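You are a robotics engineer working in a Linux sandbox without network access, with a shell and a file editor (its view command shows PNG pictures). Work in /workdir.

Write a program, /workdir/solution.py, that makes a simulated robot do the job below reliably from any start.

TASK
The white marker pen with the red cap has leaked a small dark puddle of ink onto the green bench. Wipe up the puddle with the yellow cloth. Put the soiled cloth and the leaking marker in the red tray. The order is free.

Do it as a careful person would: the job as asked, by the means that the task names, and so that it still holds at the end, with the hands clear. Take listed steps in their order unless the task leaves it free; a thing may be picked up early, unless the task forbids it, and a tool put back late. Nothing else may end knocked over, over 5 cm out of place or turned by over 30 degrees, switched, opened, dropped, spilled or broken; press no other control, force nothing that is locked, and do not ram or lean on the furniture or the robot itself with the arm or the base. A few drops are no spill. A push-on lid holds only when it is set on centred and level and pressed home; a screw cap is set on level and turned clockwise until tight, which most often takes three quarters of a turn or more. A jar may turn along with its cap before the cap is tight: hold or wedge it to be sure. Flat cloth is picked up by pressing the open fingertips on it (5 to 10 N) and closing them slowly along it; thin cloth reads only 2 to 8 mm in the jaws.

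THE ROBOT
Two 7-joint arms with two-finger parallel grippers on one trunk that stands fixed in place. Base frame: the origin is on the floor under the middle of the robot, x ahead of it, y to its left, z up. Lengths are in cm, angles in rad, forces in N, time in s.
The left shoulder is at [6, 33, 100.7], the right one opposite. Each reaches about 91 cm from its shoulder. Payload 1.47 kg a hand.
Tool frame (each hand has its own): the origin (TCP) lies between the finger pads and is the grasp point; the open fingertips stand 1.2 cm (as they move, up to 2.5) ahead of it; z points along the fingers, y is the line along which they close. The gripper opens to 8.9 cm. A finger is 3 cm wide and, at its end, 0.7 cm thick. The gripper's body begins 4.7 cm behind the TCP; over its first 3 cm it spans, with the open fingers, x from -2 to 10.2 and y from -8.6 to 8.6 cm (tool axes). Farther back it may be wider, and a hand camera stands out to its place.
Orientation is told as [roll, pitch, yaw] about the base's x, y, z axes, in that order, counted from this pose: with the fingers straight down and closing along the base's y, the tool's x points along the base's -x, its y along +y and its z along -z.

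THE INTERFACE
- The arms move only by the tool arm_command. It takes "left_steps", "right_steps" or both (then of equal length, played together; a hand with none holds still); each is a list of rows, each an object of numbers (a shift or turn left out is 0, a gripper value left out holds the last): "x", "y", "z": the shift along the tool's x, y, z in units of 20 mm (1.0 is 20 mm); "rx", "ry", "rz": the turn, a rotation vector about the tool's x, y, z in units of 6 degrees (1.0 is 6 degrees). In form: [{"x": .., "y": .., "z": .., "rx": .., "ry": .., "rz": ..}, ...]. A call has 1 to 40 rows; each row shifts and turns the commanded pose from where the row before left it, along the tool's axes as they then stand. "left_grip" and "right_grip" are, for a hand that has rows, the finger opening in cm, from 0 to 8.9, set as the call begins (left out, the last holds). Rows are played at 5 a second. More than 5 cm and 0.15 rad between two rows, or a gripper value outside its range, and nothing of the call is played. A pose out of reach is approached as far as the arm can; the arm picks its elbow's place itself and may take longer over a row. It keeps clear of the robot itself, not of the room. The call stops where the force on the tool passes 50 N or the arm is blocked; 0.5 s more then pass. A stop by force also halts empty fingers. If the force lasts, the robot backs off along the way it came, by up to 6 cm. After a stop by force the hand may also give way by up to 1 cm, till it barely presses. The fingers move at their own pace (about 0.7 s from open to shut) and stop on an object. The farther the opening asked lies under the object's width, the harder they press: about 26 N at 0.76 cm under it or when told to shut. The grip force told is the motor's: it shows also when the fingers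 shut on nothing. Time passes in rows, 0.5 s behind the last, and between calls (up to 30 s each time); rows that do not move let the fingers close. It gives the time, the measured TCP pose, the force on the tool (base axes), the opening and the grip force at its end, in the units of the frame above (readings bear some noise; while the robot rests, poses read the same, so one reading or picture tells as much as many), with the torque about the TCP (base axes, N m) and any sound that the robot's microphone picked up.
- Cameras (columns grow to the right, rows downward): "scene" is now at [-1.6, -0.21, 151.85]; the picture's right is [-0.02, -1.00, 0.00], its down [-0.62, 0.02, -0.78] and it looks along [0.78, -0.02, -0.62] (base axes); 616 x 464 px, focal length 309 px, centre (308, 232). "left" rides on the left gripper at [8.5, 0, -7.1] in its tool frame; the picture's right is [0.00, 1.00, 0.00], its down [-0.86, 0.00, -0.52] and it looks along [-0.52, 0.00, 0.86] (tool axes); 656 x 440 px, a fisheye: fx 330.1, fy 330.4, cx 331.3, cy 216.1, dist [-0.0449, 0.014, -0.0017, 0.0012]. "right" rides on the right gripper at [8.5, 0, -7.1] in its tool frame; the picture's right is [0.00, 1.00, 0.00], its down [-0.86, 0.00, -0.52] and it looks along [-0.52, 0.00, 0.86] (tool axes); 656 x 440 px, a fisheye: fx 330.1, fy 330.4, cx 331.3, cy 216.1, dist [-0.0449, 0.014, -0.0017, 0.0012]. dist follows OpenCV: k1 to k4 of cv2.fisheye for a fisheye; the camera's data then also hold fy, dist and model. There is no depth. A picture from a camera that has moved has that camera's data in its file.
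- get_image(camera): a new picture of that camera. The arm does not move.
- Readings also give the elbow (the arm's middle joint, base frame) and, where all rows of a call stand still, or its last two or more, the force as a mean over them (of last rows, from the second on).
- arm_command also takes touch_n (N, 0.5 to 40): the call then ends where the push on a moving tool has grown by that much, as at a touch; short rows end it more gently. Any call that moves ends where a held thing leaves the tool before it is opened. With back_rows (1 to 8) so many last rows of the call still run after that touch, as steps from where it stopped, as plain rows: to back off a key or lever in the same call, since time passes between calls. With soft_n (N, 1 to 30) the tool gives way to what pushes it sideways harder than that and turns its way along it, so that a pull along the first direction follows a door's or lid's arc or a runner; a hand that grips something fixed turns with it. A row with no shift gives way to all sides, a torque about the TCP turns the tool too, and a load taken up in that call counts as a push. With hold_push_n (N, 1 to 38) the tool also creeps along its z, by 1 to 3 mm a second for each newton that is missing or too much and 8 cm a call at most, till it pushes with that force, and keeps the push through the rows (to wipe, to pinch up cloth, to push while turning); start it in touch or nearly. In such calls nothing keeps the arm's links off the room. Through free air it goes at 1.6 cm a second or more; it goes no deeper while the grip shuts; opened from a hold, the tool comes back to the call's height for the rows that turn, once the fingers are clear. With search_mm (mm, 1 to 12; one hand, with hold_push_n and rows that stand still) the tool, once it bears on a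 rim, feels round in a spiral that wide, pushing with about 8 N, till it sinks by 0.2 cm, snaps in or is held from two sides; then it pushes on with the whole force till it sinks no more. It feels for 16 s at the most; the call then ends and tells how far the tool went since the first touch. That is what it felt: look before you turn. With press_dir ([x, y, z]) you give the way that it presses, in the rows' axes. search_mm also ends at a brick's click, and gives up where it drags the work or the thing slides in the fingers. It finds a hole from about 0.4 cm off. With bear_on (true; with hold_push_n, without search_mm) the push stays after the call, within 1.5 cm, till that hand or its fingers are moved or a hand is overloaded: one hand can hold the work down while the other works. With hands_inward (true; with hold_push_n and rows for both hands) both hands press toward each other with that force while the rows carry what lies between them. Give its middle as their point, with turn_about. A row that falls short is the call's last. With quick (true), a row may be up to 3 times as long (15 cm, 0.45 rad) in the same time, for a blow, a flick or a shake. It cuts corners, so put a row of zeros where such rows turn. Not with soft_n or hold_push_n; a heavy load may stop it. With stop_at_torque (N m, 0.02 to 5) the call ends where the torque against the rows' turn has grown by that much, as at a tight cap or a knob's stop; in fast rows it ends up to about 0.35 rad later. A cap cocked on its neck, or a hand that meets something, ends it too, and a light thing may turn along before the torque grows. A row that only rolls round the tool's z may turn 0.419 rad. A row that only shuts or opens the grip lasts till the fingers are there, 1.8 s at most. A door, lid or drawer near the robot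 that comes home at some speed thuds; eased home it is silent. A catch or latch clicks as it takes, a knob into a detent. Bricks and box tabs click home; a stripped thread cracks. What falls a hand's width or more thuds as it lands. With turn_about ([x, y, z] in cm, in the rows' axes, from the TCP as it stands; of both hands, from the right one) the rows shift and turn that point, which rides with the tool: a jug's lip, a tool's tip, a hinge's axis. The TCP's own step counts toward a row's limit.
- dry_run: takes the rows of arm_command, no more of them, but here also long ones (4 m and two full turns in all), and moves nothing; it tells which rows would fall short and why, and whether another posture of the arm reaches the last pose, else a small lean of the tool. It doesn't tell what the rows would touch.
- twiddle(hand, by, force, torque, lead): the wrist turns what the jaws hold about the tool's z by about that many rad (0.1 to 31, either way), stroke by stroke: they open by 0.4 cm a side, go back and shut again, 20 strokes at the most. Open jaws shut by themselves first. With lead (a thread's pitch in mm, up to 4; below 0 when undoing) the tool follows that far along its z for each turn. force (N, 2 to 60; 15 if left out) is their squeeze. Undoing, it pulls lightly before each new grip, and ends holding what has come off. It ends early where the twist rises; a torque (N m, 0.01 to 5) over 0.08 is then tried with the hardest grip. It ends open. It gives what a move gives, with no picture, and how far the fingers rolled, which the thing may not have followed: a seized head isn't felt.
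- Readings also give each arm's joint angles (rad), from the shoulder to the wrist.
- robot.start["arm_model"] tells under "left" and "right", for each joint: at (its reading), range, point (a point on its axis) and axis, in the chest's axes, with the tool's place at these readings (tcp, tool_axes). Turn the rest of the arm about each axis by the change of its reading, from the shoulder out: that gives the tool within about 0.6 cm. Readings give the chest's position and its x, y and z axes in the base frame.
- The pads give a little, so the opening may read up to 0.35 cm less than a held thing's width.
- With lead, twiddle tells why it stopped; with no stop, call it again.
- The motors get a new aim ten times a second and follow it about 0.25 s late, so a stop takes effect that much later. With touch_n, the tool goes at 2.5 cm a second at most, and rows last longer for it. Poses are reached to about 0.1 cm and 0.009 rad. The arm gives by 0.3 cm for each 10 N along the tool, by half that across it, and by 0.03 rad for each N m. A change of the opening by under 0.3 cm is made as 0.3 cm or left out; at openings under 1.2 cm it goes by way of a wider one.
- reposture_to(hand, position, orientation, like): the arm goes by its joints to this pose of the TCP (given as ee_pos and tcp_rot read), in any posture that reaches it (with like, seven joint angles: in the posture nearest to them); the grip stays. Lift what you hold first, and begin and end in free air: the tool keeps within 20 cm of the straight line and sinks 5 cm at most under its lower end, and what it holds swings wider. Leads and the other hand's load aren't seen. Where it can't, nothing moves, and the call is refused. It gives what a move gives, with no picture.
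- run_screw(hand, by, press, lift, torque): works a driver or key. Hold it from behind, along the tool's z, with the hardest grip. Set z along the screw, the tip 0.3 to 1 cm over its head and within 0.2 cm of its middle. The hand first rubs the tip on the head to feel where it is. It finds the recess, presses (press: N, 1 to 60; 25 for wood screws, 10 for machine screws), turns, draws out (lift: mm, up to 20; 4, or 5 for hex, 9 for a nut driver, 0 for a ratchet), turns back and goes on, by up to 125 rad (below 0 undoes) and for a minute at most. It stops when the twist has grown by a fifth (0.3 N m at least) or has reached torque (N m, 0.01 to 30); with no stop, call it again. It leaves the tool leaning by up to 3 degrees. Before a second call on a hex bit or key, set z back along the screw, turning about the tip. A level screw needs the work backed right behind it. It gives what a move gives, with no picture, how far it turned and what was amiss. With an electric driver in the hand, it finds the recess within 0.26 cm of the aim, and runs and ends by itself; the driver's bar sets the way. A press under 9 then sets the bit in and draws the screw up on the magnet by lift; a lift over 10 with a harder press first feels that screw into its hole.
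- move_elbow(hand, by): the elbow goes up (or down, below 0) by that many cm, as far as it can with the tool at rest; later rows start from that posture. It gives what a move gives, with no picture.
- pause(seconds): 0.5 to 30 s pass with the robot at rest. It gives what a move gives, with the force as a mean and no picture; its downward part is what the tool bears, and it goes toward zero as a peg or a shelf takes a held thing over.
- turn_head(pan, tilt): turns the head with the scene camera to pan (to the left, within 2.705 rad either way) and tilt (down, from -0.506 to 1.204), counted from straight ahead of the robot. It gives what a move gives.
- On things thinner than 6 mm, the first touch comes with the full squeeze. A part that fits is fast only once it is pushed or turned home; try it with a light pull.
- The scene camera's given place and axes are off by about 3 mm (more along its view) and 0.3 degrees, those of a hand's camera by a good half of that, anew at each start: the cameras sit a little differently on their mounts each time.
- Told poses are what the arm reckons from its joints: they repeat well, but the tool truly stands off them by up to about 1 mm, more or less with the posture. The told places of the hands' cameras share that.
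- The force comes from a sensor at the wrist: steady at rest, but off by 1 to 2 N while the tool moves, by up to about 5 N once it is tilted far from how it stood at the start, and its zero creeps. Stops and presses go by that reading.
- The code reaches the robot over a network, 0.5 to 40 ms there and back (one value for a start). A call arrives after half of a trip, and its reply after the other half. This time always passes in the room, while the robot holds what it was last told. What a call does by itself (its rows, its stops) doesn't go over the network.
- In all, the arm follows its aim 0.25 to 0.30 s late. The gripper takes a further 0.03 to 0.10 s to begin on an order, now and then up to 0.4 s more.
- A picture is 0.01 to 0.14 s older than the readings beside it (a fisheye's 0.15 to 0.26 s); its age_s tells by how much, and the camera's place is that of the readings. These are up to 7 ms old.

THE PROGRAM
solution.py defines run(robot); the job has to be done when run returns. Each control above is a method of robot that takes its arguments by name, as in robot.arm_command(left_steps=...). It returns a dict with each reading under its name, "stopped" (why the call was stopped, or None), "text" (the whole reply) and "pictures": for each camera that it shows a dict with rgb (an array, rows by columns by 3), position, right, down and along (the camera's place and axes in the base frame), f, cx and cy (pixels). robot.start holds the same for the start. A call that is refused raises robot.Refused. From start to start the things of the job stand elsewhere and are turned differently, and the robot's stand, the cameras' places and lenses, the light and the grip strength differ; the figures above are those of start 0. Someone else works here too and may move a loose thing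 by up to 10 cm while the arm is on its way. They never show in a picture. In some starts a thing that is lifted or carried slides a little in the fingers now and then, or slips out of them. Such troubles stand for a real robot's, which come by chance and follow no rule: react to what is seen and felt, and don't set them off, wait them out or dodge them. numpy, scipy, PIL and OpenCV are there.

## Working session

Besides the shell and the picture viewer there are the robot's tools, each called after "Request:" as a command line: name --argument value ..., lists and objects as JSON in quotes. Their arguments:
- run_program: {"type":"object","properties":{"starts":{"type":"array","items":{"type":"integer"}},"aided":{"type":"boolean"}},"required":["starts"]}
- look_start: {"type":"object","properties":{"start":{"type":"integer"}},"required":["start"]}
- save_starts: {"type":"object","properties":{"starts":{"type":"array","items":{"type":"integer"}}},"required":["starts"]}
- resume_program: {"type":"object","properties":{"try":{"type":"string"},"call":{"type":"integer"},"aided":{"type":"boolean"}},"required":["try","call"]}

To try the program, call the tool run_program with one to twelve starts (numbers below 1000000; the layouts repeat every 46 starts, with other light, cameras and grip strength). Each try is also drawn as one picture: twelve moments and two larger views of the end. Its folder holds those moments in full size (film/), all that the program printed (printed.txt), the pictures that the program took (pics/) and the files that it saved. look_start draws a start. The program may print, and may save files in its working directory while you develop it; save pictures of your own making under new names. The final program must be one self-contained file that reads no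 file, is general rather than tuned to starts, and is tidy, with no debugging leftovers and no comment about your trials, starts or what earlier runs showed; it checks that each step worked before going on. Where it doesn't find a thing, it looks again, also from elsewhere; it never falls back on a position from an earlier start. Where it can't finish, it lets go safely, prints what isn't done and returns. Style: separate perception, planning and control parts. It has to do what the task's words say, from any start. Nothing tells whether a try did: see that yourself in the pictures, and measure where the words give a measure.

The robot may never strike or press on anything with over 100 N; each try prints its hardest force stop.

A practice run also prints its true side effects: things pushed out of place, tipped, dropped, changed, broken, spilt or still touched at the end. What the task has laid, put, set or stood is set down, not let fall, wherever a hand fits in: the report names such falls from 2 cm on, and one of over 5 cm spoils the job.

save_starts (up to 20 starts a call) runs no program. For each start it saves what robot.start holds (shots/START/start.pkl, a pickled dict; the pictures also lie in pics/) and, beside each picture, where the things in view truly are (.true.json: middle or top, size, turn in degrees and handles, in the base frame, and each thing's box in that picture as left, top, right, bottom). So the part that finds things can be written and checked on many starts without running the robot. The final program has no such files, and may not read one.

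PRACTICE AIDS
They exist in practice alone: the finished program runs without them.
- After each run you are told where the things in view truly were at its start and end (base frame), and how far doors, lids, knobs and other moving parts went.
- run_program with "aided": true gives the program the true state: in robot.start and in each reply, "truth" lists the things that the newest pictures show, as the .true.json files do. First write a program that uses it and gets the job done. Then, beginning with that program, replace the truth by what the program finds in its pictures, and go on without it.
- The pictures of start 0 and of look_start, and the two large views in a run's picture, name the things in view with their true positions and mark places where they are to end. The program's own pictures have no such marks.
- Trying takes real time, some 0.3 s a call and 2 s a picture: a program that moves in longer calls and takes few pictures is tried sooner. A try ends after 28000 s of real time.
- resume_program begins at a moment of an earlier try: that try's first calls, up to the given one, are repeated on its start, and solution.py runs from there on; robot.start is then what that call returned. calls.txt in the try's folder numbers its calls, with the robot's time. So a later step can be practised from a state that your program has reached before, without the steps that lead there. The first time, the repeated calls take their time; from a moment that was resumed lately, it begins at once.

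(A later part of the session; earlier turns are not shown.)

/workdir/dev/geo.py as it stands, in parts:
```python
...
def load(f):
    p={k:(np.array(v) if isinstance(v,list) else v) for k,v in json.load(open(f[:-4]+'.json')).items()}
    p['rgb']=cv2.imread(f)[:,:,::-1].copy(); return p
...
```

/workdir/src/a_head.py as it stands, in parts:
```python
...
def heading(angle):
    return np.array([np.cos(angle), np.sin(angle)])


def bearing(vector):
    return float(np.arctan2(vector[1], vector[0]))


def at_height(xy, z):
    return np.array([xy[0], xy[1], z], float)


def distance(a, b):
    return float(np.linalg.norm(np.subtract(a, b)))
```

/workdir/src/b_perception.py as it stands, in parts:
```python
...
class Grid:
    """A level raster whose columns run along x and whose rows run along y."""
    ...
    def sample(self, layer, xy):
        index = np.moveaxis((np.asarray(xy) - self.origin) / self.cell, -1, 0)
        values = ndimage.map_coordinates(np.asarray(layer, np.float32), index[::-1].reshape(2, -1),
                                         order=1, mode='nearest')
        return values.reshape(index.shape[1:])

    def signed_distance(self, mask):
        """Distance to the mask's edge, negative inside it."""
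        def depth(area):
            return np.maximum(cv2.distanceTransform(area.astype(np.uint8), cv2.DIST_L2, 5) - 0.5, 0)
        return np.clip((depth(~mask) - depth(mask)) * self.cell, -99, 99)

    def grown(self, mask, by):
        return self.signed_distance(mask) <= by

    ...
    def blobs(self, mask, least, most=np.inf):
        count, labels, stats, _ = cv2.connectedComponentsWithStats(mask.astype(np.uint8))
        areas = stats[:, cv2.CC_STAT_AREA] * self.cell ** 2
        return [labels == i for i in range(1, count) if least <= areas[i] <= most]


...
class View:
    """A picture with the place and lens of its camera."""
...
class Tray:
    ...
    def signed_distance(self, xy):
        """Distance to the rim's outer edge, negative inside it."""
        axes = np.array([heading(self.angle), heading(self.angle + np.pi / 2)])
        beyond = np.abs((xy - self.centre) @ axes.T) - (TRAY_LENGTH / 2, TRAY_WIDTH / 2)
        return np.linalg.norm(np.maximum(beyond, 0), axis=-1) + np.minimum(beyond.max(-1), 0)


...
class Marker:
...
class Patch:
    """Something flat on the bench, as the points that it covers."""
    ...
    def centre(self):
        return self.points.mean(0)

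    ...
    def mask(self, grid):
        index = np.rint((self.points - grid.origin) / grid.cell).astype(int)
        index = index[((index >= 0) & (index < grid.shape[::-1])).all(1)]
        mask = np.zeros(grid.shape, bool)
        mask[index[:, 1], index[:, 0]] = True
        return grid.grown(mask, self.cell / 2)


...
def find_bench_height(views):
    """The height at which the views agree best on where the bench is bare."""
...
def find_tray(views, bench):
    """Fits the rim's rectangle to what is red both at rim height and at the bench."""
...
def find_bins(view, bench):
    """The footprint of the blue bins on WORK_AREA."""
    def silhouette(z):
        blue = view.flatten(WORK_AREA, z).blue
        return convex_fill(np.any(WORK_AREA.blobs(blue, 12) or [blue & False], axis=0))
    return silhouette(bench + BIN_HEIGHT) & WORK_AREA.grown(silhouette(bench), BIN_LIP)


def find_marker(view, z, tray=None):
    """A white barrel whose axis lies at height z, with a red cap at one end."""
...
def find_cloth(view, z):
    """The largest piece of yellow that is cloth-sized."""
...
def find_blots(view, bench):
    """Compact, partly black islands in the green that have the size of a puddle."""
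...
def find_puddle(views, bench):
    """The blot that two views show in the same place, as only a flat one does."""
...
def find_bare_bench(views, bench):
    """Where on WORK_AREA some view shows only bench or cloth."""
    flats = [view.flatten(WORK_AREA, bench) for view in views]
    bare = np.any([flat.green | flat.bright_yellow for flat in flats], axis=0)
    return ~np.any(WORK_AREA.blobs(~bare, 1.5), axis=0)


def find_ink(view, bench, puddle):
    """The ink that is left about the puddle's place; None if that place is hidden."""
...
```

```bash
cd /workdir; cat > src/c_planning.py <<'E'
# ------------------------------------------------------------------ planning

FINGERS_DOWN = np.diag([-1.0, 1.0, -1.0])
MARKER_OPENING, CLOTH_OPENING = 3.0, 6.0
RUN_UP = 13.0


@dataclass
class Pose:
    """The TCP's place, the hand's unwrapped yaw, and the way and angle that the fingers lean."""
    position: np.ndarray
    yaw: float
    lean: np.ndarray

    def __post_init__(self):
        tilt = Rotation.from_rotvec([self.lean[1], -self.lean[0], 0.0])
        self.axes = (tilt * Rotation.from_rotvec(self.yaw * UP)).as_matrix() @ FINGERS_DOWN

    @classmethod
    def from_axes(cls, position, axes, near_yaw=0.0):
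        lean = heading(bearing(axes[:, 2])) * np.arccos(np.clip(-axes[2, 2], -1, 1))
        upright = Rotation.from_rotvec([-lean[1], lean[0], 0.0]).as_matrix() @ axes
        turn = (bearing(-upright[:, 0]) - near_yaw + np.pi) % (2 * np.pi) - np.pi
        return cls(np.array(position, float), near_yaw + turn, lean)

    @classmethod
    def aimed(cls, point, ahead, yaw, lean):
        """The pose that has the point so far ahead of the TCP."""
        return cls(np.array(point, float), yaw, lean).backed(ahead)

    @property
    def tip(self):
        return self.position + FINGERTIP * self.axes[:, 2]

    def shifted(self, by):
        return replace(self, position=self.position + by)

    def backed(self, by):
        return self.shifted(-by * self.axes[:, 2])

    def no_lower_than(self, z):
        return self.shifted(UP * max(0.0, z - self.position[2]))

    def towards(self, other, part):
        return Pose(self.position + part * (other.position - self.position),
                    self.yaw + part * (other.yaw - self.yaw), self.lean + part * (other.lean - self.lean))

    def carry(self, points):
        """Points of the tool frame in the base frame."""
        return points @ self.axes.T + self.position


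class Reach:
    """What one arm can get to, judged by its wrist's place and its last joint's range."""

    def __init__(self, side, start):
        model = start['arm_model'][side]
        shoulder, _, _, elbow, wrist = np.array(model['point'])[:5]
        along, _, ahead = (model['tcp'] - wrist) @ np.array(model['tool_axes']).T
        self.outward = 1.0 if side == 'left' else -1.0
        self.shoulder = shoulder + start['chest position']
        self.span = distance(shoulder, elbow) + distance(elbow, wrist) - 1.8
        self.hand_length = abs(ahead)
        self.wrist_offset = np.sqrt(distance(model['tcp'], wrist) ** 2 - ahead ** 2)

    def bearing_of(self, point):
        return bearing(point[:2] - self.shoulder[:2])

    def admit(self, pose):
        """The pose with its yaw wound into the last joint's range, or None if out of reach."""
        flange = pose.position - self.hand_length * pose.axes[:, 2] - self.shoulder
        lengthwise = flange @ pose.axes[:, 2]
        sideways = np.sqrt(max(flange @ flange - lengthwise ** 2, 0.0)) - self.wrist_offset
        turn = self.outward * (pose.yaw - bearing(flange)) % (2 * np.pi)
        if not (24 < np.hypot(lengthwise, sideways) < self.span and 0.25 < turn < 5.4):
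            return None
        return replace(pose, yaw=bearing(flange) + self.outward * turn)

    def aim(self, point, ahead, yaw, least_lean=0.0):
        """The most upright pose in reach that has the point so far ahead of the TCP."""
        outward = heading(self.bearing_of(point))
        poses = (self.admit(Pose.aimed(point, ahead, yaw, outward * lean))
                 for lean in np.arange(least_lean, 0.9, 0.04))
        return next((pose for pose in poses if pose), None)

    def easy_yaw(self, point):
        """A yaw at which the camera looks away from the shoulder."""
        return self.bearing_of(point) + 0.5 * self.outward

    def parking(self):
        place = self.shoulder + (20.0, 28.0 * self.outward, 8.0)
        return Pose(place, self.easy_yaw(place), np.zeros(2))


def hand_outline(opening):
    """Points on the hand's surface, in the tool frame."""
    finger = [(0.7, FINGERTIP), (1.4, 1.6), (1.5, 0.0), (1.5, -1.5)]
    linkage = [(2.1, -2.3), (3.1, -3.1), (4.1, -3.8), (5.1, -4.4), (4.4, -6.0)]
    points = [(x, side * (opening / 2 + y), z) for side in (-1, 1)
              for part, xs in ((finger, (-1.6, 0, 1.6)), (linkage, (-1.2, 1.2))) for x in xs for y, z in part]
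    points += product((-2.4, 2.4), (-5.3, -2.5, 0, 2.5, 5.3), (-4.7,))
    points += product((-3.2, 0, 3.2), (-5.3, 0, 5.3), (-8.0, -11.5, -15.0))
    points += product((-5.6,), (-1.6, 1.6), (-8.5, -12.0))
    points += product((7.0, 10.3), (-1.7, 1.7), (-5.8, -9.5))
    return np.array(points)


class Room:
    """The bench, the tray's walls and the bins with their heaps, as things to keep clear of."""

    def __init__(self, bench, tray, bins):
        self.bench, self.tray = bench, tray
        self.bin_distance = WORK_AREA.signed_distance(bins)

    def gaps(self, points):
        """How far each point is from the containers."""
        xy, height = points[..., :2], points[..., 2] - self.bench
        to_bin = WORK_AREA.sample(self.bin_distance, xy)
        to_wall = np.abs(self.tray.signed_distance(xy) + TRAY_WALL / 2) - TRAY_WALL / 2
        solids = ((to_wall, TRAY_HEIGHT), (to_bin, BIN_HEIGHT), (to_bin + 0.3, BIN_HEAP))
        return np.min([np.maximum(beside, height - top) for beside, top in solids], axis=0)

    def clearance(self, poses, outline):
        points = np.array([pose.carry(outline) for pose in poses])
        body = points[:, outline[:, 2] < -3.0, 2]
        return min(self.gaps(points).min(), body.min() - self.bench)


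def cheapest(options, penalty):
    """Of (cost, choice) pairs, the choice with the least cost plus penalty."""
    best, least = None, np.inf
    for cost, choice in sorted(options, key=lambda option: option[0]):
        if cost >= least:
            break
        total = cost + penalty(choice)
        if total < least:
            best, least = choice, total
    return best


def crowding(clearance):
    return np.inf if clearance < -0.4 else max(0.0, 1.5 - clearance) + 8 * max(0.0, 0.5 - clearance)


def floor_under(xy, bench, tray):
    return bench + (TRAY_FLOOR if tray.signed_distance(xy) < 0 else 0.0)


def plan_marker_grasp(reach, room, marker, yaw_now, failed):
    """Fingers across the marker, leaning away from whatever stands next to it."""
    outline = hand_outline(MARKER_OPENING)
    floor = floor_under(marker.centre, room.bench, room.tray)
    axis = at_height(heading(marker.angle), 0.0)
    options = []
    for flip, roll, pitch in product((0, np.pi), np.radians(np.arange(-24, 25, 3)),
                                     np.radians(np.arange(-30, 31, 10))):
        axes = Rotation.from_rotvec(roll * axis) * Rotation.from_euler('yz', [pitch, marker.angle + flip])
        axes = axes.as_matrix() @ FINGERS_DOWN
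        for offset in np.arange(-4.0, 4.1, 1.0):
            pose = Pose.from_axes(at_height(marker.along(offset), floor + MARKER_RADIUS), axes)
            spare = pose.carry(outline)[:, 2].min() - floor - 0.2 * np.cos(4 * roll)
            pose = reach.admit(pose.backed(spare / axes[2, 2]))
            if pose:
                cost = 3.5 * abs(roll) + 2.5 * abs(pitch) + 0.2 * abs(offset) + 0.08 * abs(pose.yaw - yaw_now)
                cost += 2 * sum(distance(pose.backed(8).position, old.backed(8).position) < 1.2 for old in failed)
                options.append((cost, pose))
    return cheapest(options, lambda pose: crowding(
        room.clearance([pose.backed(by) for by in (0, 1.5, 3, 5, 8, RUN_UP)], outline)))


def plan_marker_placing(reach, room, held, yaw_now):
    """The marker level on the tray's floor, to one side so that the cloth has room.

    held gives points on the marker's axis in the tool frame, from end to end.
    """
    tray, outline = room.tray, hand_outline(MARKER_OPENING)
    axis = (held[-1] - held[0]) / distance(held[-1], held[0])
    below = np.array([0.0, 0.0, 1.0]) - axis[2] * axis
    below /= np.linalg.norm(below)
    in_hand = np.array([axis, np.cross(below, axis), below])
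    options = []
    for quarter, aside, roll in product(range(4), np.arange(-4.5, 4.6, 1.5), np.radians(np.arange(-24, 25, 4))):
        angle = tray.angle + quarter * np.pi / 2
        level = at_height(heading(angle), 0.0)
        on_floor = np.array([level, np.cross(-UP, level), -UP]).T
        axes = Rotation.from_rotvec(roll * level).as_matrix() @ on_floor @ in_hand
        middle = at_height(tray.centre + aside * heading(angle + np.pi / 2),
                           room.bench + TRAY_FLOOR + MARKER_RADIUS + 0.25)
        pose = reach.admit(Pose.from_axes(middle - axes @ held.mean(0), axes))
        if pose:
            pose = pose.shifted(UP * max(0.0, room.bench + TRAY_FLOOR + 0.1 - pose.carry(outline)[:, 2].min()))
            cost = 3 * abs(roll) + 0.3 * (4.5 - abs(aside)) + 0.2 * abs(pose.yaw - yaw_now) + 0.4 * (quarter % 2)
            options.append((cost, pose))

    def penalty(pose):
        if not reach.admit(pose.shifted(7 * UP)):
            return np.inf
        return crowding(room.clearance([pose, pose.shifted(3 * UP)], np.vstack([outline, held])) - 0.6)
    return cheapest(options, penalty)


def plan_low_route(room, start, end, held):
    """Two raised poses between which hand and marker pass clear, as low as they can be."""
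    outline = np.vstack([hand_outline(2 * MARKER_RADIUS), held])
    for height in (7.5, 10.0, 13.0, 16.0, BIN_HEAP + 3):
        first, last = (pose.shifted(UP * (room.bench + height - pose.carry(held)[:, 2].min())) for pose in (start, end))
        if room.clearance([first.towards(last, part) for part in np.linspace(0.05, 1, 25)], outline) > 1.5:
            break
    return first, last


def plan_pinch(reach, room, cloth, loose_distance, yaw_now):
    """Both fingertips flat on the cloth near its middle, and on nothing that lies under it."""
    grid = Grid(cloth.centre, 18.0, cloth.cell)
    depth = -grid.signed_distance(cloth.mask(grid))
    spots = grid.xy[::6, ::6][depth[::6, ::6] > min(2.5, 0.6 * depth.max())]
    outline = hand_outline(CLOTH_OPENING)
    options = []
    for spot, turn in product(spots, np.radians(np.arange(0, 360, 30))):
        yaw = reach.bearing_of(spot) + turn
        cost = 0.25 * distance(spot, cloth.centre) + max(0.0, 6.0 - float(WORK_AREA.sample(loose_distance, spot)))
        options.append((cost + 0.1 * abs(np.sin(turn)), (spot, yaw)))

    def pose_for(spot, yaw):
        outward = heading(yaw) * np.sign(heading(yaw) @ (spot - reach.shoulder[:2]))
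        for lean in np.arange(0.0, 0.68, 0.06):
            tip = at_height(spot, floor_under(spot, room.bench, room.tray) + 1.5 * np.sin(lean))
            pose = reach.admit(Pose.aimed(tip, FINGERTIP, yaw, outward * lean))
            if pose:
                return pose
        return None

    def penalty(choice):
        pose = pose_for(*choice)
        if not pose:
            return np.inf
        clearance = room.clearance([pose, pose.backed(3), pose.backed(8)], outline)
        return 3 * np.linalg.norm(pose.lean) + 0.05 * abs(pose.yaw - yaw_now) + crowding(clearance - 0.5)

    choice = cheapest(options, penalty)
    return pose_for(*choice) if choice else None


def plan_run_up(reach, room, target, bare_distance, loose_distance, yaw_now):
    """The pose beside the ink from which the cloth has the freest way to slide over it."""
    options = []
    for angle, flip in product(np.radians(np.arange(0, 360, 6)), (0, np.pi)):
        lane = target + np.multiply.outer(np.linspace(-RUN_UP - 3, 3, 14), heading(angle))
        tight = np.maximum(0, 7 - WORK_AREA.sample(bare_distance, lane)) ** 2
        risky = np.maximum(0, 10 - WORK_AREA.sample(loose_distance, lane)) ** 2
        options.append((tight.mean() + 2 * risky.mean(), (angle, angle + flip)))

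    def pose_for(angle, yaw):
        far_side = target + 3 * heading(reach.bearing_of(target))
        over = reach.aim(at_height(far_side, room.bench), FINGERTIP, yaw)
        beside = at_height(target - RUN_UP * heading(angle), room.bench)
        return over and reach.aim(beside, FINGERTIP, yaw, np.linalg.norm(over.lean))

    def penalty(choice):
        pose = pose_for(*choice)
        if not pose:
            return np.inf
        run = at_height(target - pose.tip[:2], 0.0)
        clearance = room.clearance([pose.shifted(part * run) for part in (0, 0.5, 1)], hand_outline(0.3))
        return 3 * np.linalg.norm(pose.lean) + 0.2 * abs(pose.yaw - yaw_now) + crowding(clearance - 0.5)

    choice = cheapest(options, penalty)
    return pose_for(*choice) if choice else None


def plan_strokes(start, target):
    """From the run-up across the ink, then to and fro and in circles over it."""
    ahead = (target - start) / distance(target, start)
    axes = np.array([ahead, (-ahead[1], ahead[0])])
    strokes = [(2.5, 0.0), (-3.0, 1.2), (2.5, 1.2), (-3.0, -1.2), (2.5, -1.2)]
    circles = [1.8 * heading(angle) for angle in np.arange(0, 6 * np.pi, np.pi / 6)]
    return target + np.array(strokes + circles + [(-4.0, 0.0)]) @ axes


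def plan_cloth_placing(reach, room, spot, yaw_now):
    """Fingertips just over the tray's floor, with the cloth's folds along the tray."""
    tip = at_height(spot, room.bench + TRAY_FLOOR + 2.0)
    poses = [(turn, reach.aim(tip, FINGERTIP, room.tray.angle + turn)) for turn in np.arange(8) * np.pi / 4]
    options = [(abs(np.sin(turn)) + 0.2 * abs(pose.yaw - yaw_now), pose) for turn, pose in poses if pose]
    return cheapest(options, lambda pose: crowding(room.clearance([pose], hand_outline(CLOTH_OPENING)) - 0.6))


def plan_free_spot(reaches, bench, bare_distance, near, room_needed):
    """A bare place near the given one that all these arms get to with little lean."""
    spots, room = WORK_AREA.xy[::6, ::6].reshape(-1, 2), bare_distance[::6, ::6].ravel()
    options = [(0.1 * distance(spot, near) + max(0.0, room_needed - free), spot)
               for spot, free in zip(spots, room) if free > room_needed / 2]

    def penalty(spot):
        poses = [reach.aim(at_height(spot, bench), FINGERTIP, reach.bearing_of(spot) + np.pi) for reach in reaches]
        return 8 * max(np.linalg.norm(pose.lean) for pose in poses) if all(poses) else np.inf
    return cheapest(options, penalty)


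E
cat > src/d_control.py <<'E'
# ------------------------------------------------------------------- control

class Setback(Exception):
    """A step did not work; it may be tried again after a new look."""


class Rig:
    """The robot with its newest readings."""

    def __init__(self, robot):
        self.robot = robot
        self.readings = robot.start

    def command(self, **arguments):
        try:
            self.readings = self.robot.arm_command(**arguments)
        except self.robot.Refused as refusal:
            raise Setback(f'a move was refused: {refusal}') from refusal
        return self.readings['stopped']

    def view(self, camera):
        return View(self.robot.get_image(camera=camera)['pictures'][camera])

    def head_view(self, point):
        """Turns the head towards a point and takes a picture."""
        sight = point - self.robot.start['pictures']['scene']['position']
        tilt = np.arctan2(-sight[2], np.hypot(*sight[:2]))
        self.robot.turn_head(pan=bearing(sight), tilt=float(np.clip(tilt, -0.5, 1.2)))
        return self.view('scene')


class Arm:
    """One arm, moved from pose to pose; speeds are in cm a row."""

    ROWS_A_CALL = 40
    TURN_A_ROW = 0.12

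    def __init__(self, rig, side):
        self.rig, self.side = rig, side
        self.reach = Reach(side, rig.robot.start)
        self.yaw = 0.0
        self.load = None
        self.least_gap = 0.0

    def reading(self, name):
        return self.rig.readings[f'{self.side}_{name}']

    @property
    def pose(self):
        axes = Rotation.from_euler('xyz', self.reading('tcp_rot')).as_matrix() @ FINGERS_DOWN
        return Pose.from_axes(self.reading('ee_pos'), axes, self.yaw)

    @property
    def gap(self):
        return self.reading('finger_gap')

    def view(self):
        return self.rig.view(self.side)

    def rows_through(self, poses, speed):
        steps = [self.pose]
        for target in poses:
            start = steps[-1]
            turn = abs(target.yaw - start.yaw) + distance(target.lean, start.lean)
            count = int(np.ceil(max(distance(start.position, target.position) / speed, turn / self.TURN_A_ROW, 1e-6)))
            steps += [start.towards(target, (i + 1) / count) for i in range(count)]
        rows = []
        for before, after in zip(steps, steps[1:]):
            shift = before.axes.T @ (after.position - before.position) / 2.0
            turn = Rotation.from_matrix(before.axes.T @ after.axes).as_rotvec() / np.radians(6)
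            rows.append(dict(zip(('x', 'y', 'z', 'rx', 'ry', 'rz'), map(float, (*shift, *turn)))))
        return rows, [step.yaw for step in steps]

    def play(self, rows, yaws=None, opening=None, push=None, touch=None):
        """Plays the rows; tells whether they all ran."""
        options = {}
        if opening is not None:
            options[f'{self.side}_grip'] = float(opening)
        if push:
            options.update(hold_push_n=push, press_dir=[float(part) for part in self.pose.axes.T @ -UP])
        if touch:
            options.update(touch_n=touch)
        batch = self.ROWS_A_CALL if yaws is None or np.ptp(yaws) < 2.8 else 22
        for first in range(0, len(rows), batch):
            stopped = self.rig.command(**{f'{self.side}_steps': rows[first:first + batch]}, **options)
            self.yaw = self.pose.yaw
            if stopped and self.load:
                self.rig.command(**{f'{self.side}_steps': [{}] * 3})
            self.check_load()
            if stopped:
                return False
        return True

    def check_load(self):
        if self.load and self.gap < self.least_gap:
            lost, self.load = self.load, None
            raise Setback(f'the {lost} slipped out of the {self.side} hand')

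    def move(self, *poses, speed=3.5, opening=None):
        """Goes through the poses in free air and makes sure of the last."""
        if not all(poses):
            raise Setback(f'a place is out of the {self.side} arm\'s reach')
        target = poses[-1]
        for tolerance in (0.25, 2.5):
            arrived = self.play(*self.rows_through(poses, speed), opening=opening)
            pose = self.pose
            miss = distance(pose.position, target.position) + 12 * distance(pose.axes, target.axes)
            if arrived and miss < tolerance:
                return
            if not arrived:
                break
            poses = [target]
        raise Setback(f'the {self.side} hand did not get to its place')

    def feel(self, target, force, speed=0.5):
        """Goes towards the pose until it touches something; tells how far short it ended."""
        self.play(*self.rows_through([target], speed), touch=force)
        return distance(self.pose.position, target.position)

    def slide(self, spots, push):
        """Slides the fingertips through the spots while pressing down."""
        pose = self.pose
        poses = [pose.shifted(at_height(spot - pose.tip[:2], 0.0)) for spot in spots]
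        self.play([{}] * 4, push=push)
        if not self.play(self.rows_through(poses, 1.0)[0], push=push):
            raise Setback('the wiping stroke was stopped')

    def set_opening(self, opening, push=None):
        self.play([{}] * 2, opening=opening, push=push)

    def grasp(self, name, least_gap):
        """Takes note of what the shut fingers hold."""
        if self.gap < least_gap:
            raise Setback(f'the {self.side} hand missed the {name}')
        self.load, self.least_gap = name, least_gap

    def release(self, opening):
        self.load = None
        self.set_opening(opening)
        self.play([{}] * 2)


E
cat > src/e_job.py <<'E'
# ----------------------------------------------------------------------- job

class Job:
    """The order of the steps, what is known of the bench, and the checks."""

    CRUISE = 21.0
    LOOK = 24.0
    TRIES = 7
    WIPES = 5
    INK_LEFT = 0.03

    def __init__(self, robot):
        self.rig = Rig(robot)
        self.arms = [Arm(self.rig, side) for side in ('right', 'left')]
        self.worker, self.helper = self.arms
        self.bench = self.tray = self.puddle = self.ink = None
        self.marker_place = self.cloth_place = None
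        self.bins = np.zeros(WORK_AREA.shape, bool)
        self.bench_views = []
        self.failed_grasps = []
        self.cloth_hang = 0.0
        self.cloth_aim = np.zeros(2)
        self.wipes = 0
        self.to_do = {'wiping up the puddle', 'putting the marker in the tray', 'putting the cloth in the tray'}

    @property
    def room(self):
        return Room(self.bench, self.tray, self.bins)

    # Getting about and looking

    def travel(self, arm, target, opening=None):
        """Up to cruising height, across, and down to the target."""
        if not target:
            raise Setback(f'a place is out of the {arm.side} arm\'s reach')
        height = self.bench + self.CRUISE
        arm.move(arm.pose.no_lower_than(height), target.no_lower_than(height), target, opening=opening)

    def park(self, arm):
        parking = arm.reach.parking()
        if distance(arm.pose.position, parking.position) > 3:
            self.travel(arm, parking)

    def look_at(self, spot, arm=None, standoff=LOOK, lean=0.0):
        """A hand camera's view of a spot on the bench."""
        arm = arm or self.worker
        point = at_height(spot, self.bench)
        yaws = (arm.yaw, arm.reach.easy_yaw(point), arm.reach.easy_yaw(point) + 0.5 * arm.reach.outward)
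        pose = next(filter(None, (arm.reach.aim(point, standoff, yaw, lean) for yaw in yaws)), None)
        self.travel(arm, pose, opening=8.9)
        return arm.view()

    def looks_around(self, first):
        """Views of one place after another: the given one, the head's, then all along the bench."""
        if first is not None:
            yield self.look_at(first)
        yield self.rig.head_view(at_height(self.tray.centre, self.bench))
        for aside in (-14, 4, 22, -28):
            yield self.look_at(self.tray.centre + (-14, aside))
        self.park(self.worker)
        yield self.rig.head_view(at_height(self.tray.centre, self.bench))
        yield self.look_at(self.tray.centre + (-14, 42), self.helper)
        self.park(self.helper)

    def search(self, name, finder, last_place):
        """Finds a thing, and then once more from above it."""
        for view in self.looks_around(last_place):
            thing = finder(view)
            if thing:
                self.park(self.helper)
                return thing, view
        raise Setback(f'the {name} is nowhere to be seen')

    def see_tray(self, *views):
        """Takes the tray's place from these views if they show it; tells how far it was off."""
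        tray = find_tray(views, self.bench)
        if not tray:
            return None
        shift = distance(tray.centre, self.tray.centre)
        self.tray = tray
        return shift

    def look_into_tray(self):
        for _ in range(3):
            view = self.look_at(self.tray.centre)
            shift = self.see_tray(view)
            if shift is None:
                self.see_tray(self.rig.head_view(at_height(self.tray.centre, self.bench)))
            elif shift < 4:
                return view
        raise Setback('the tray is not to be seen')

    def see_marker(self, view):
        return find_marker(view, self.bench + MARKER_RADIUS, self.tray)

    def see_cloth(self, view):
        return find_cloth(view, self.bench + 0.3)

    # Survey

    def first_views(self):
        """The start's pictures, then those from other directions of head and hands."""
        yield [View(picture) for picture in self.rig.robot.start['pictures'].values()]
        for ahead, aside in product((62.0, 40.0), (0.0, 20.0, -20.0)):
            for arm in self.arms:
                place = at_height((ahead - 16, aside + 24 * arm.reach.outward), arm.reach.shoulder[2] + 12)
                arm.move(arm.reach.aim(place, 0.0, arm.reach.easy_yaw(place)))
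            scene = self.rig.head_view(np.array([ahead, aside, self.worker.reach.shoulder[2] - 25]))
            yield [scene] + [arm.view() for arm in self.arms]

    def survey(self):
        for views in self.first_views():
            bench = find_bench_height(views)
            tray = bench and find_tray(views, bench)
            if tray:
                break
        else:
            raise Setback('the bench with the tray and the cloth is not to be seen')
        self.bench, self.tray, self.bench_views = bench, tray, views
        self.worker, self.helper = sorted(self.arms, key=lambda arm: distance(arm.reach.shoulder[:2], tray.centre))
        hand_views_first = sorted(views, key=lambda view: view.position[2])
        marker = next(filter(None, map(self.see_marker, hand_views_first)), None)
        cloth = max(filter(None, map(self.see_cloth, views)), key=lambda patch: patch.area, default=None)
        self.marker_place = marker and marker.centre
        self.cloth_place = cloth and cloth.centre
        self.park(self.helper)
        self.locate_puddle()
        self.feel_bench()

    def locate_puddle(self):
        rough = find_puddle(self.bench_views, self.bench)
        for view in self.looks_around(rough and rough.centre):
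            self.bench_views.append(view)
            rough = find_puddle(self.bench_views, self.bench)
            if rough:
                close = self.look_at(rough.centre)
                self.bench_views.append(close)
                blots = [Patch(WORK_AREA.xy[blob], WORK_AREA.cell) for blob in find_blots(close, self.bench)]
                self.puddle = next((blot for blot in blots if distance(blot.centre, rough.centre) < 2), rough)
                self.ink = self.puddle
                self.park(self.helper)
                return
        raise Setback('the puddle is nowhere to be seen')

    def bench_maps(self):
        """Distances to anything but bare bench, and to small loose things."""
        taken = ~(find_bare_bench(self.bench_views, self.bench) | WORK_AREA.grown(self.puddle.mask(WORK_AREA), 1.5))
        loose = np.any(WORK_AREA.blobs(taken, 1.5, 50) or [taken & False], axis=0)
        taken |= self.tray.signed_distance(WORK_AREA.xy) < 0
        return WORK_AREA.signed_distance(taken), WORK_AREA.signed_distance(loose)

    def free_spot(self, arms, near, room_needed):
        keep_off = [WORK_AREA.signed_distance(self.puddle.mask(WORK_AREA)) - 2, self.bench_maps()[0]]
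        if self.marker_place is not None:
            keep_off.append(np.linalg.norm(WORK_AREA.xy - self.marker_place, axis=-1) - MARKER_LENGTH / 2)
        return plan_free_spot([arm.reach for arm in arms], self.bench, np.min(keep_off, axis=0), near, room_needed)

    def feel_bench(self):
        """Sharpens the bench's height with a light touch on a bare spot."""
        arm = self.worker
        spot = self.free_spot([arm], self.puddle.centre, 4.5)
        pose = spot is not None and arm.reach.aim(at_height(spot, self.bench), FINGERTIP, arm.reach.easy_yaw(spot))
        if not pose or self.room.clearance([pose], hand_outline(0.0)) < 1:
            return
        self.travel(arm, pose.shifted(4 * UP), opening=1.5)
        arm.feel(pose.shifted(-2 * UP), 2)
        felt = arm.pose.carry(hand_outline(1.5))[:, 2].min()
        if abs(felt - self.bench) < 1.4:
            self.bench = felt

    # The marker

    def stow_marker(self):
        arm = self.worker
        marker, view = self.search('marker', self.see_marker, self.marker_place)
        self.marker_place = marker.centre
        if self.tray.signed_distance(marker.centre) > -1:
            held = self.pick_up_marker(marker)
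            self.lay_marker_in_tray(held)
            self.marker_place = arm.pose.tip[:2]
        marker = self.see_marker(self.look_into_tray())
        if not marker or self.tray.signed_distance(marker.along(np.array([-4.0, 4.0]))).max() > -1:
            raise Setback('the marker is not seen in the tray')
        self.marker_place = marker.centre
        self.to_do.discard('putting the marker in the tray')

    def line_up_on_marker(self, marker):
        """Plans the grasp anew from above until the marker is seen to lie as planned."""
        arm = self.worker
        grasp, view = None, self.look_at(marker.centre)
        for _ in range(6):
            planned_for, marker = marker, self.see_marker(view)
            if not marker:
                raise Setback('the marker is no longer where it was')
            self.marker_place = marker.centre
            self.see_tray(view)
            self.bins = find_bins(view, self.bench)
            ends = np.array([-5.0, 5.0])
            drift = marker.along(ends) - planned_for.along(ends)
            if grasp and np.abs(drift).max() < 0.8:
                sideways = heading(marker.angle + np.pi / 2)
                spot = grasp.tip - MARKER_RADIUS * grasp.axes[:, 2]
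                offset = (spot[:2] - marker.centre) @ heading(marker.angle)
                error = (marker.along(offset) - planned_for.along(offset)) @ sideways
                return grasp.shifted(at_height(error * sideways, 0.0)), marker
            grasp = plan_marker_grasp(arm.reach, self.room, marker, arm.yaw, self.failed_grasps)
            if not grasp:
                raise Setback('no clear grasp on the marker')
            self.travel(arm, grasp.backed(RUN_UP), opening=5.5)
            view = arm.view()
        raise Setback('the marker does not lie still')

    def pick_up_marker(self, marker):
        """Lifts the marker; gives points on its axis in the tool frame."""
        arm = self.worker
        grasp, marker = self.line_up_on_marker(marker)
        arm.move(grasp.backed(8), opening=MARKER_OPENING)
        if arm.feel(grasp, 2.5) > 0.45:
            self.failed_grasps.append(grasp)
            raise Setback('the hand met something on its way to the marker')
        arm.set_opening(0.0)
        arm.grasp('marker', 1.2)
        axis = marker.along(np.linspace(-0.5, 0.5, 7) * MARKER_LENGTH)
        z = floor_under(marker.centre, self.bench, self.tray) + MARKER_RADIUS
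        held = (np.column_stack([axis, np.full(len(axis), z)]) - arm.pose.position) @ arm.pose.axes
        held[:, 1] = 0.0
        arm.move(grasp.backed(7), speed=1.5)
        return held

    def lay_marker_in_tray(self, held):
        arm = self.worker
        for _ in range(4):
            placing = plan_marker_placing(arm.reach, self.room, held, arm.yaw)
            if not placing:
                raise Setback('no clear way to lay the marker in the tray')
            arm.move(*plan_low_route(self.room, arm.pose, placing, held), speed=2.0)
            shift = self.see_tray(arm.view(), self.rig.view('scene'))
            if shift is None or shift < 1.0:
                break
        if arm.feel(placing, 5) > 1.2:
            raise Setback('the marker met something above the tray\'s floor')
        arm.release(MARKER_OPENING)
        arm.move(arm.pose.backed(10), speed=2.0)

    # The cloth

    def use_and_stow_cloth(self):
        cloth, _ = self.search('cloth', self.see_cloth, self.cloth_place)
        self.cloth_place = cloth.centre
        if self.ink or not self.lies_in_tray(cloth):
            self.fetch_cloth(cloth)
            if self.ink:
                self.wipe()
            self.lay_cloth_in_tray()
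        cloth = self.see_cloth(self.look_into_tray())
        if not cloth:
            raise Setback('the cloth is not seen in the tray')
        self.cloth_place = cloth.centre
        if not self.lies_in_tray(cloth):
            self.cloth_aim = np.clip(self.tray.centre - cloth.centre, -2.5, 2.5)
            raise Setback('the cloth hangs out of the tray')
        self.to_do.discard('putting the cloth in the tray')

    def lies_in_tray(self, cloth):
        return np.mean(self.tray.signed_distance(cloth.points) < 0.3) > 0.97

    def fetch_cloth(self, cloth):
        """Leaves the cloth hanging from the worker's hand; the helper brings it nearer if need be."""
        if plan_pinch(self.worker.reach, self.room, cloth, self.bench_maps()[1], self.worker.yaw):
            self.pick_up_cloth(self.worker, cloth)
            return
        arm = self.helper
        spot = self.free_spot(self.arms, cloth.centre, 9.0)
        if spot is None:
            raise Setback('no place to pass the cloth from hand to hand')
        self.park(self.worker)
        self.pick_up_cloth(arm, cloth)
        self.land_cloth(arm, arm.reach.aim(at_height(spot, self.bench), FINGERTIP, arm.yaw))
        arm.release(CLOTH_OPENING)
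        self.park(arm)
        self.pick_up_cloth(self.worker, self.search('cloth', self.see_cloth, spot)[0])

    def pick_up_cloth(self, arm, cloth):
        loose_distance = self.bench_maps()[1]
        for _ in range(5):
            pinch = plan_pinch(arm.reach, self.room, cloth, loose_distance, arm.yaw)
            if not pinch:
                raise Setback('no clear pinch on the cloth')
            self.travel(arm, pinch.backed(17), opening=CLOTH_OPENING)
            planned_for, cloth = cloth, self.see_cloth(arm.view())
            if not cloth:
                raise Setback('the cloth is no longer where it was')
            self.cloth_place = cloth.centre
            if distance(cloth.centre, planned_for.centre) < 1.5:
                break
        arm.move(pinch.backed(4.5))
        if arm.feel(pinch.shifted(-1.2 * UP), 3) > 4.5:
            raise Setback('the hand met something on its way to the cloth')
        arm.play([{}] * 4, push=7)
        for opening in np.arange(CLOTH_OPENING - 1, -0.5, -1.0):
            arm.set_opening(opening, push=7)
        arm.grasp('cloth', 0.08)
        lay_flat = cloth.area > 280
        self.cloth_hang = np.linalg.norm(cloth.points - pinch.tip[:2], axis=1).max() if lay_flat else 20.0
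        arm.move(self.dangling(arm, arm.pose), speed=2.0)

    def dangling(self, arm, pose):
        """The pose above this one from which the cloth hangs clear of the tray's rim."""
        tip = at_height(pose.tip, self.bench + TRAY_HEIGHT + self.cloth_hang + 1.0)
        return arm.reach.aim(tip, FINGERTIP, pose.yaw, np.linalg.norm(pose.lean))

    def land_cloth(self, arm, pose):
        """Carries the hanging cloth over the pose and lowers it until the fingers bear on it."""
        if not pose:
            raise Setback('no clear place to set the cloth down')
        arm.move(self.dangling(arm, arm.pose), self.dangling(arm, pose), speed=2.5)
        self.cloth_place = pose.tip[:2]
        arm.move(pose.shifted(3 * UP), speed=2.0)
        arm.feel(pose.shifted(-0.5 * UP), 4)

    def wipe(self):
        """Slides the cloth over the ink from beside it, until the helper's camera sees none."""
        arm = self.worker
        run_up = plan_run_up(arm.reach, self.room, self.puddle.centre, *self.bench_maps(), arm.yaw)
        self.land_cloth(arm, run_up)
        while self.ink and self.wipes < self.WIPES:
            self.cloth_place = self.puddle.centre
            arm.slide(plan_strokes(run_up.tip[:2], self.ink.centre), push=6)
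            self.wipes += 1
            self.land_cloth(arm, run_up)
            self.inspect_bench()
        self.park(self.helper)

    def inspect_bench(self):
        for standoff, lean in ((20.0, 0.4), (26.0, 0.3), (26.0, 0.6)):
            ink = find_ink(self.look_at(self.puddle.centre, self.helper, standoff, lean), self.bench, self.puddle)
            if ink is not None:
                self.ink = ink if ink.area > self.INK_LEFT else None
                if not self.ink:
                    self.to_do.discard('wiping up the puddle')
                return

    def lay_cloth_in_tray(self):
        arm = self.worker
        arm.move(self.dangling(arm, arm.pose), speed=2.0)
        for _ in range(4):
            aside = np.zeros(2)
            if self.marker_place is not None and self.tray.signed_distance(self.marker_place) < 0:
                aside = 0.25 * (self.tray.centre - self.marker_place)
            placing = plan_cloth_placing(arm.reach, self.room, self.tray.centre + aside + self.cloth_aim, arm.yaw)
            if not placing:
                raise Setback('no clear way to lay the cloth in the tray')
            arm.move(self.dangling(arm, placing), speed=2.0)
            self.cloth_place = self.tray.centre
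            shift = self.see_tray(arm.view(), self.rig.view('scene'))
            if shift is None or shift < 1.2:
                break
        arm.move(placing.shifted(5 * UP), speed=1.5)
        arm.feel(placing, 4)
        arm.release(5.0)
        arm.move(arm.pose.backed(12), speed=1.5)

    # Recovery and the whole

    def free_hands(self):
        """Sets down whatever a hand still holds, and draws the hands up clear of the bench."""
        for arm in self.arms:
            if arm.load:
                self.set_down(arm)
            pose = arm.pose
            if self.bench and pose.position[2] < self.bench + self.CRUISE - 3:
                opening = max(arm.gap, MARKER_OPENING)
                arm.play(*arm.rows_through([pose.backed(10)], 1.5), opening=opening)

    def set_down(self, arm):
        name, pose = arm.load, arm.pose
        spot = self.free_spot([arm], pose.tip[:2], 8.0)
        try:
            if spot is not None:
                over = pose.no_lower_than(self.bench + (self.CRUISE if name == 'cloth' else 12.0))
                arm.move(over, arm.reach.aim(at_height(spot, over.tip[2]), FINGERTIP, pose.yaw), speed=2.0)
        except Setback as setback:
            print(f'while setting the {name} down: {setback}')
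        arm.load = None
        pose = arm.pose
        arm.feel(pose.shifted(UP * (self.bench - pose.tip[2])), 4)
        arm.release(MARKER_OPENING + 1)
        setattr(self, f'{name}_place', arm.pose.tip[:2])

    def persist(self, step):
        """Tries a step until it works; tells whether it did."""
        for _ in range(self.TRIES):
            try:
                step()
                return True
            except Setback as setback:
                print(f'{step.__name__}: {setback}')
                self.free_hands()
        return False

    def run(self):
        try:
            if self.persist(self.survey):
                self.persist(self.stow_marker)
                self.persist(self.use_and_stow_cloth)
        except Setback as setback:
            print(f'stopped: {setback}')
        print('not done: ' + ', '.join(sorted(self.to_do)) if self.to_do else 'done')


def run(robot):
    Job(robot).run()
E
cat > dev/trace.py <<'E'


# ---- dev trace
_cmd=Rig.command
def _command(self,**a):
    r=_cmd(self,**a); l=self.readings
    h='left' if 'left_steps' in a else 'right'
    import traceback
    st=[f.name for f in traceback.extract_stack() if f.name not in('_command','play','run','persist','<module>')][-3:]
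    print(l['time_s'],h[0],'/'.join(st),len(a[h+'_steps']),l[h+'_ee_pos'],l[h+'_tcp_rot'],'F',l[h+'_force'],'gap',l[h+'_finger_gap'],'j7',l[h+'_joint angles'][6],(r or '')[:130], l.get('sound',''), [k for k in l if 'sound' in k or 'heard' in k])
    return r
Rig.command=_command
def _wrap(name,fmt):
    f=globals()[name]
    def g(*a,**k):
        r=f(*a,**k); print('   >',name,'None' if r is None else fmt(r)); return r
    globals()[name]=g
_P=lambda p:f'{p.position.round(2)} yaw {np.degrees(p.yaw):.0f} lean {np.degrees(p.lean).round(0)}'
for n in ('plan_marker_grasp','plan_marker_placing','plan_pinch','plan_run_up','plan_cloth_placing'): _wrap(n,_P)
for n in ('find_tray','find_marker'): _wrap(n,lambda m:f'{m.centre.round(2)} {np.degrees(m.angle):.1f}')
for n in ('find_cloth','find_puddle','find_ink'): _wrap(n,lambda m:f'{m.centre.round(2) if m.area else None} area {m.area:.3f}')
for n in ('find_bench_height','plan_free_spot'): _wrap(n,str)
E
cat > dev/build.sh <<'E'
#!/bin/bash
cd /workdir; cat src/[a-e]_*.py "$@" > solution.py; python3 -m py_compile solution.py && echo built
E
chmod +x dev/build.sh; dev/build.sh dev/trace.py; python3 - <<'E'
import pickle,time
exec(open('/workdir/solution.py').read())
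d=pickle.load(open('/workdir/shots/1/start.pkl','rb'))
R=Reach('right',d);print(R.__dict__)
v=View(d['pictures']['right'])
room=Room(76,Tray(np.array([70,-17.]),0),find_bins(v,76))
t=time.time();g=plan_marker_grasp(R,room,Marker(np.array([64.4,-34.5]),np.radians(-173)),0,[]);print(time.time()-t,room.clearance([g],hand_outline(3)))
c=find_cloth(v,76)
t=time.time();plan_pinch(R,room,c,np.full(WORK_AREA.shape,99.),0);print(time.time()-t)
E
```

```text
built
{'outward': -1.0, 'shoulder': array([  6.  , -32.99, 100.71]), 'span': 63.0849511257033, 'hand_length': np.float64(24.68195), 'wrist_offset': np.float64(7.592874567481012)}
   > plan_marker_grasp [ 64.38 -34.3   78.85] yaw -173 lean [ 1. -6.]
0.16600728034973145 0.8736825585365295
   > find_cloth [57.   19.48] area 328.125
   > plan_pinch [56.72 19.4  78.61] yaw 16 lean [7. 2.]
0.1266489028930664
```

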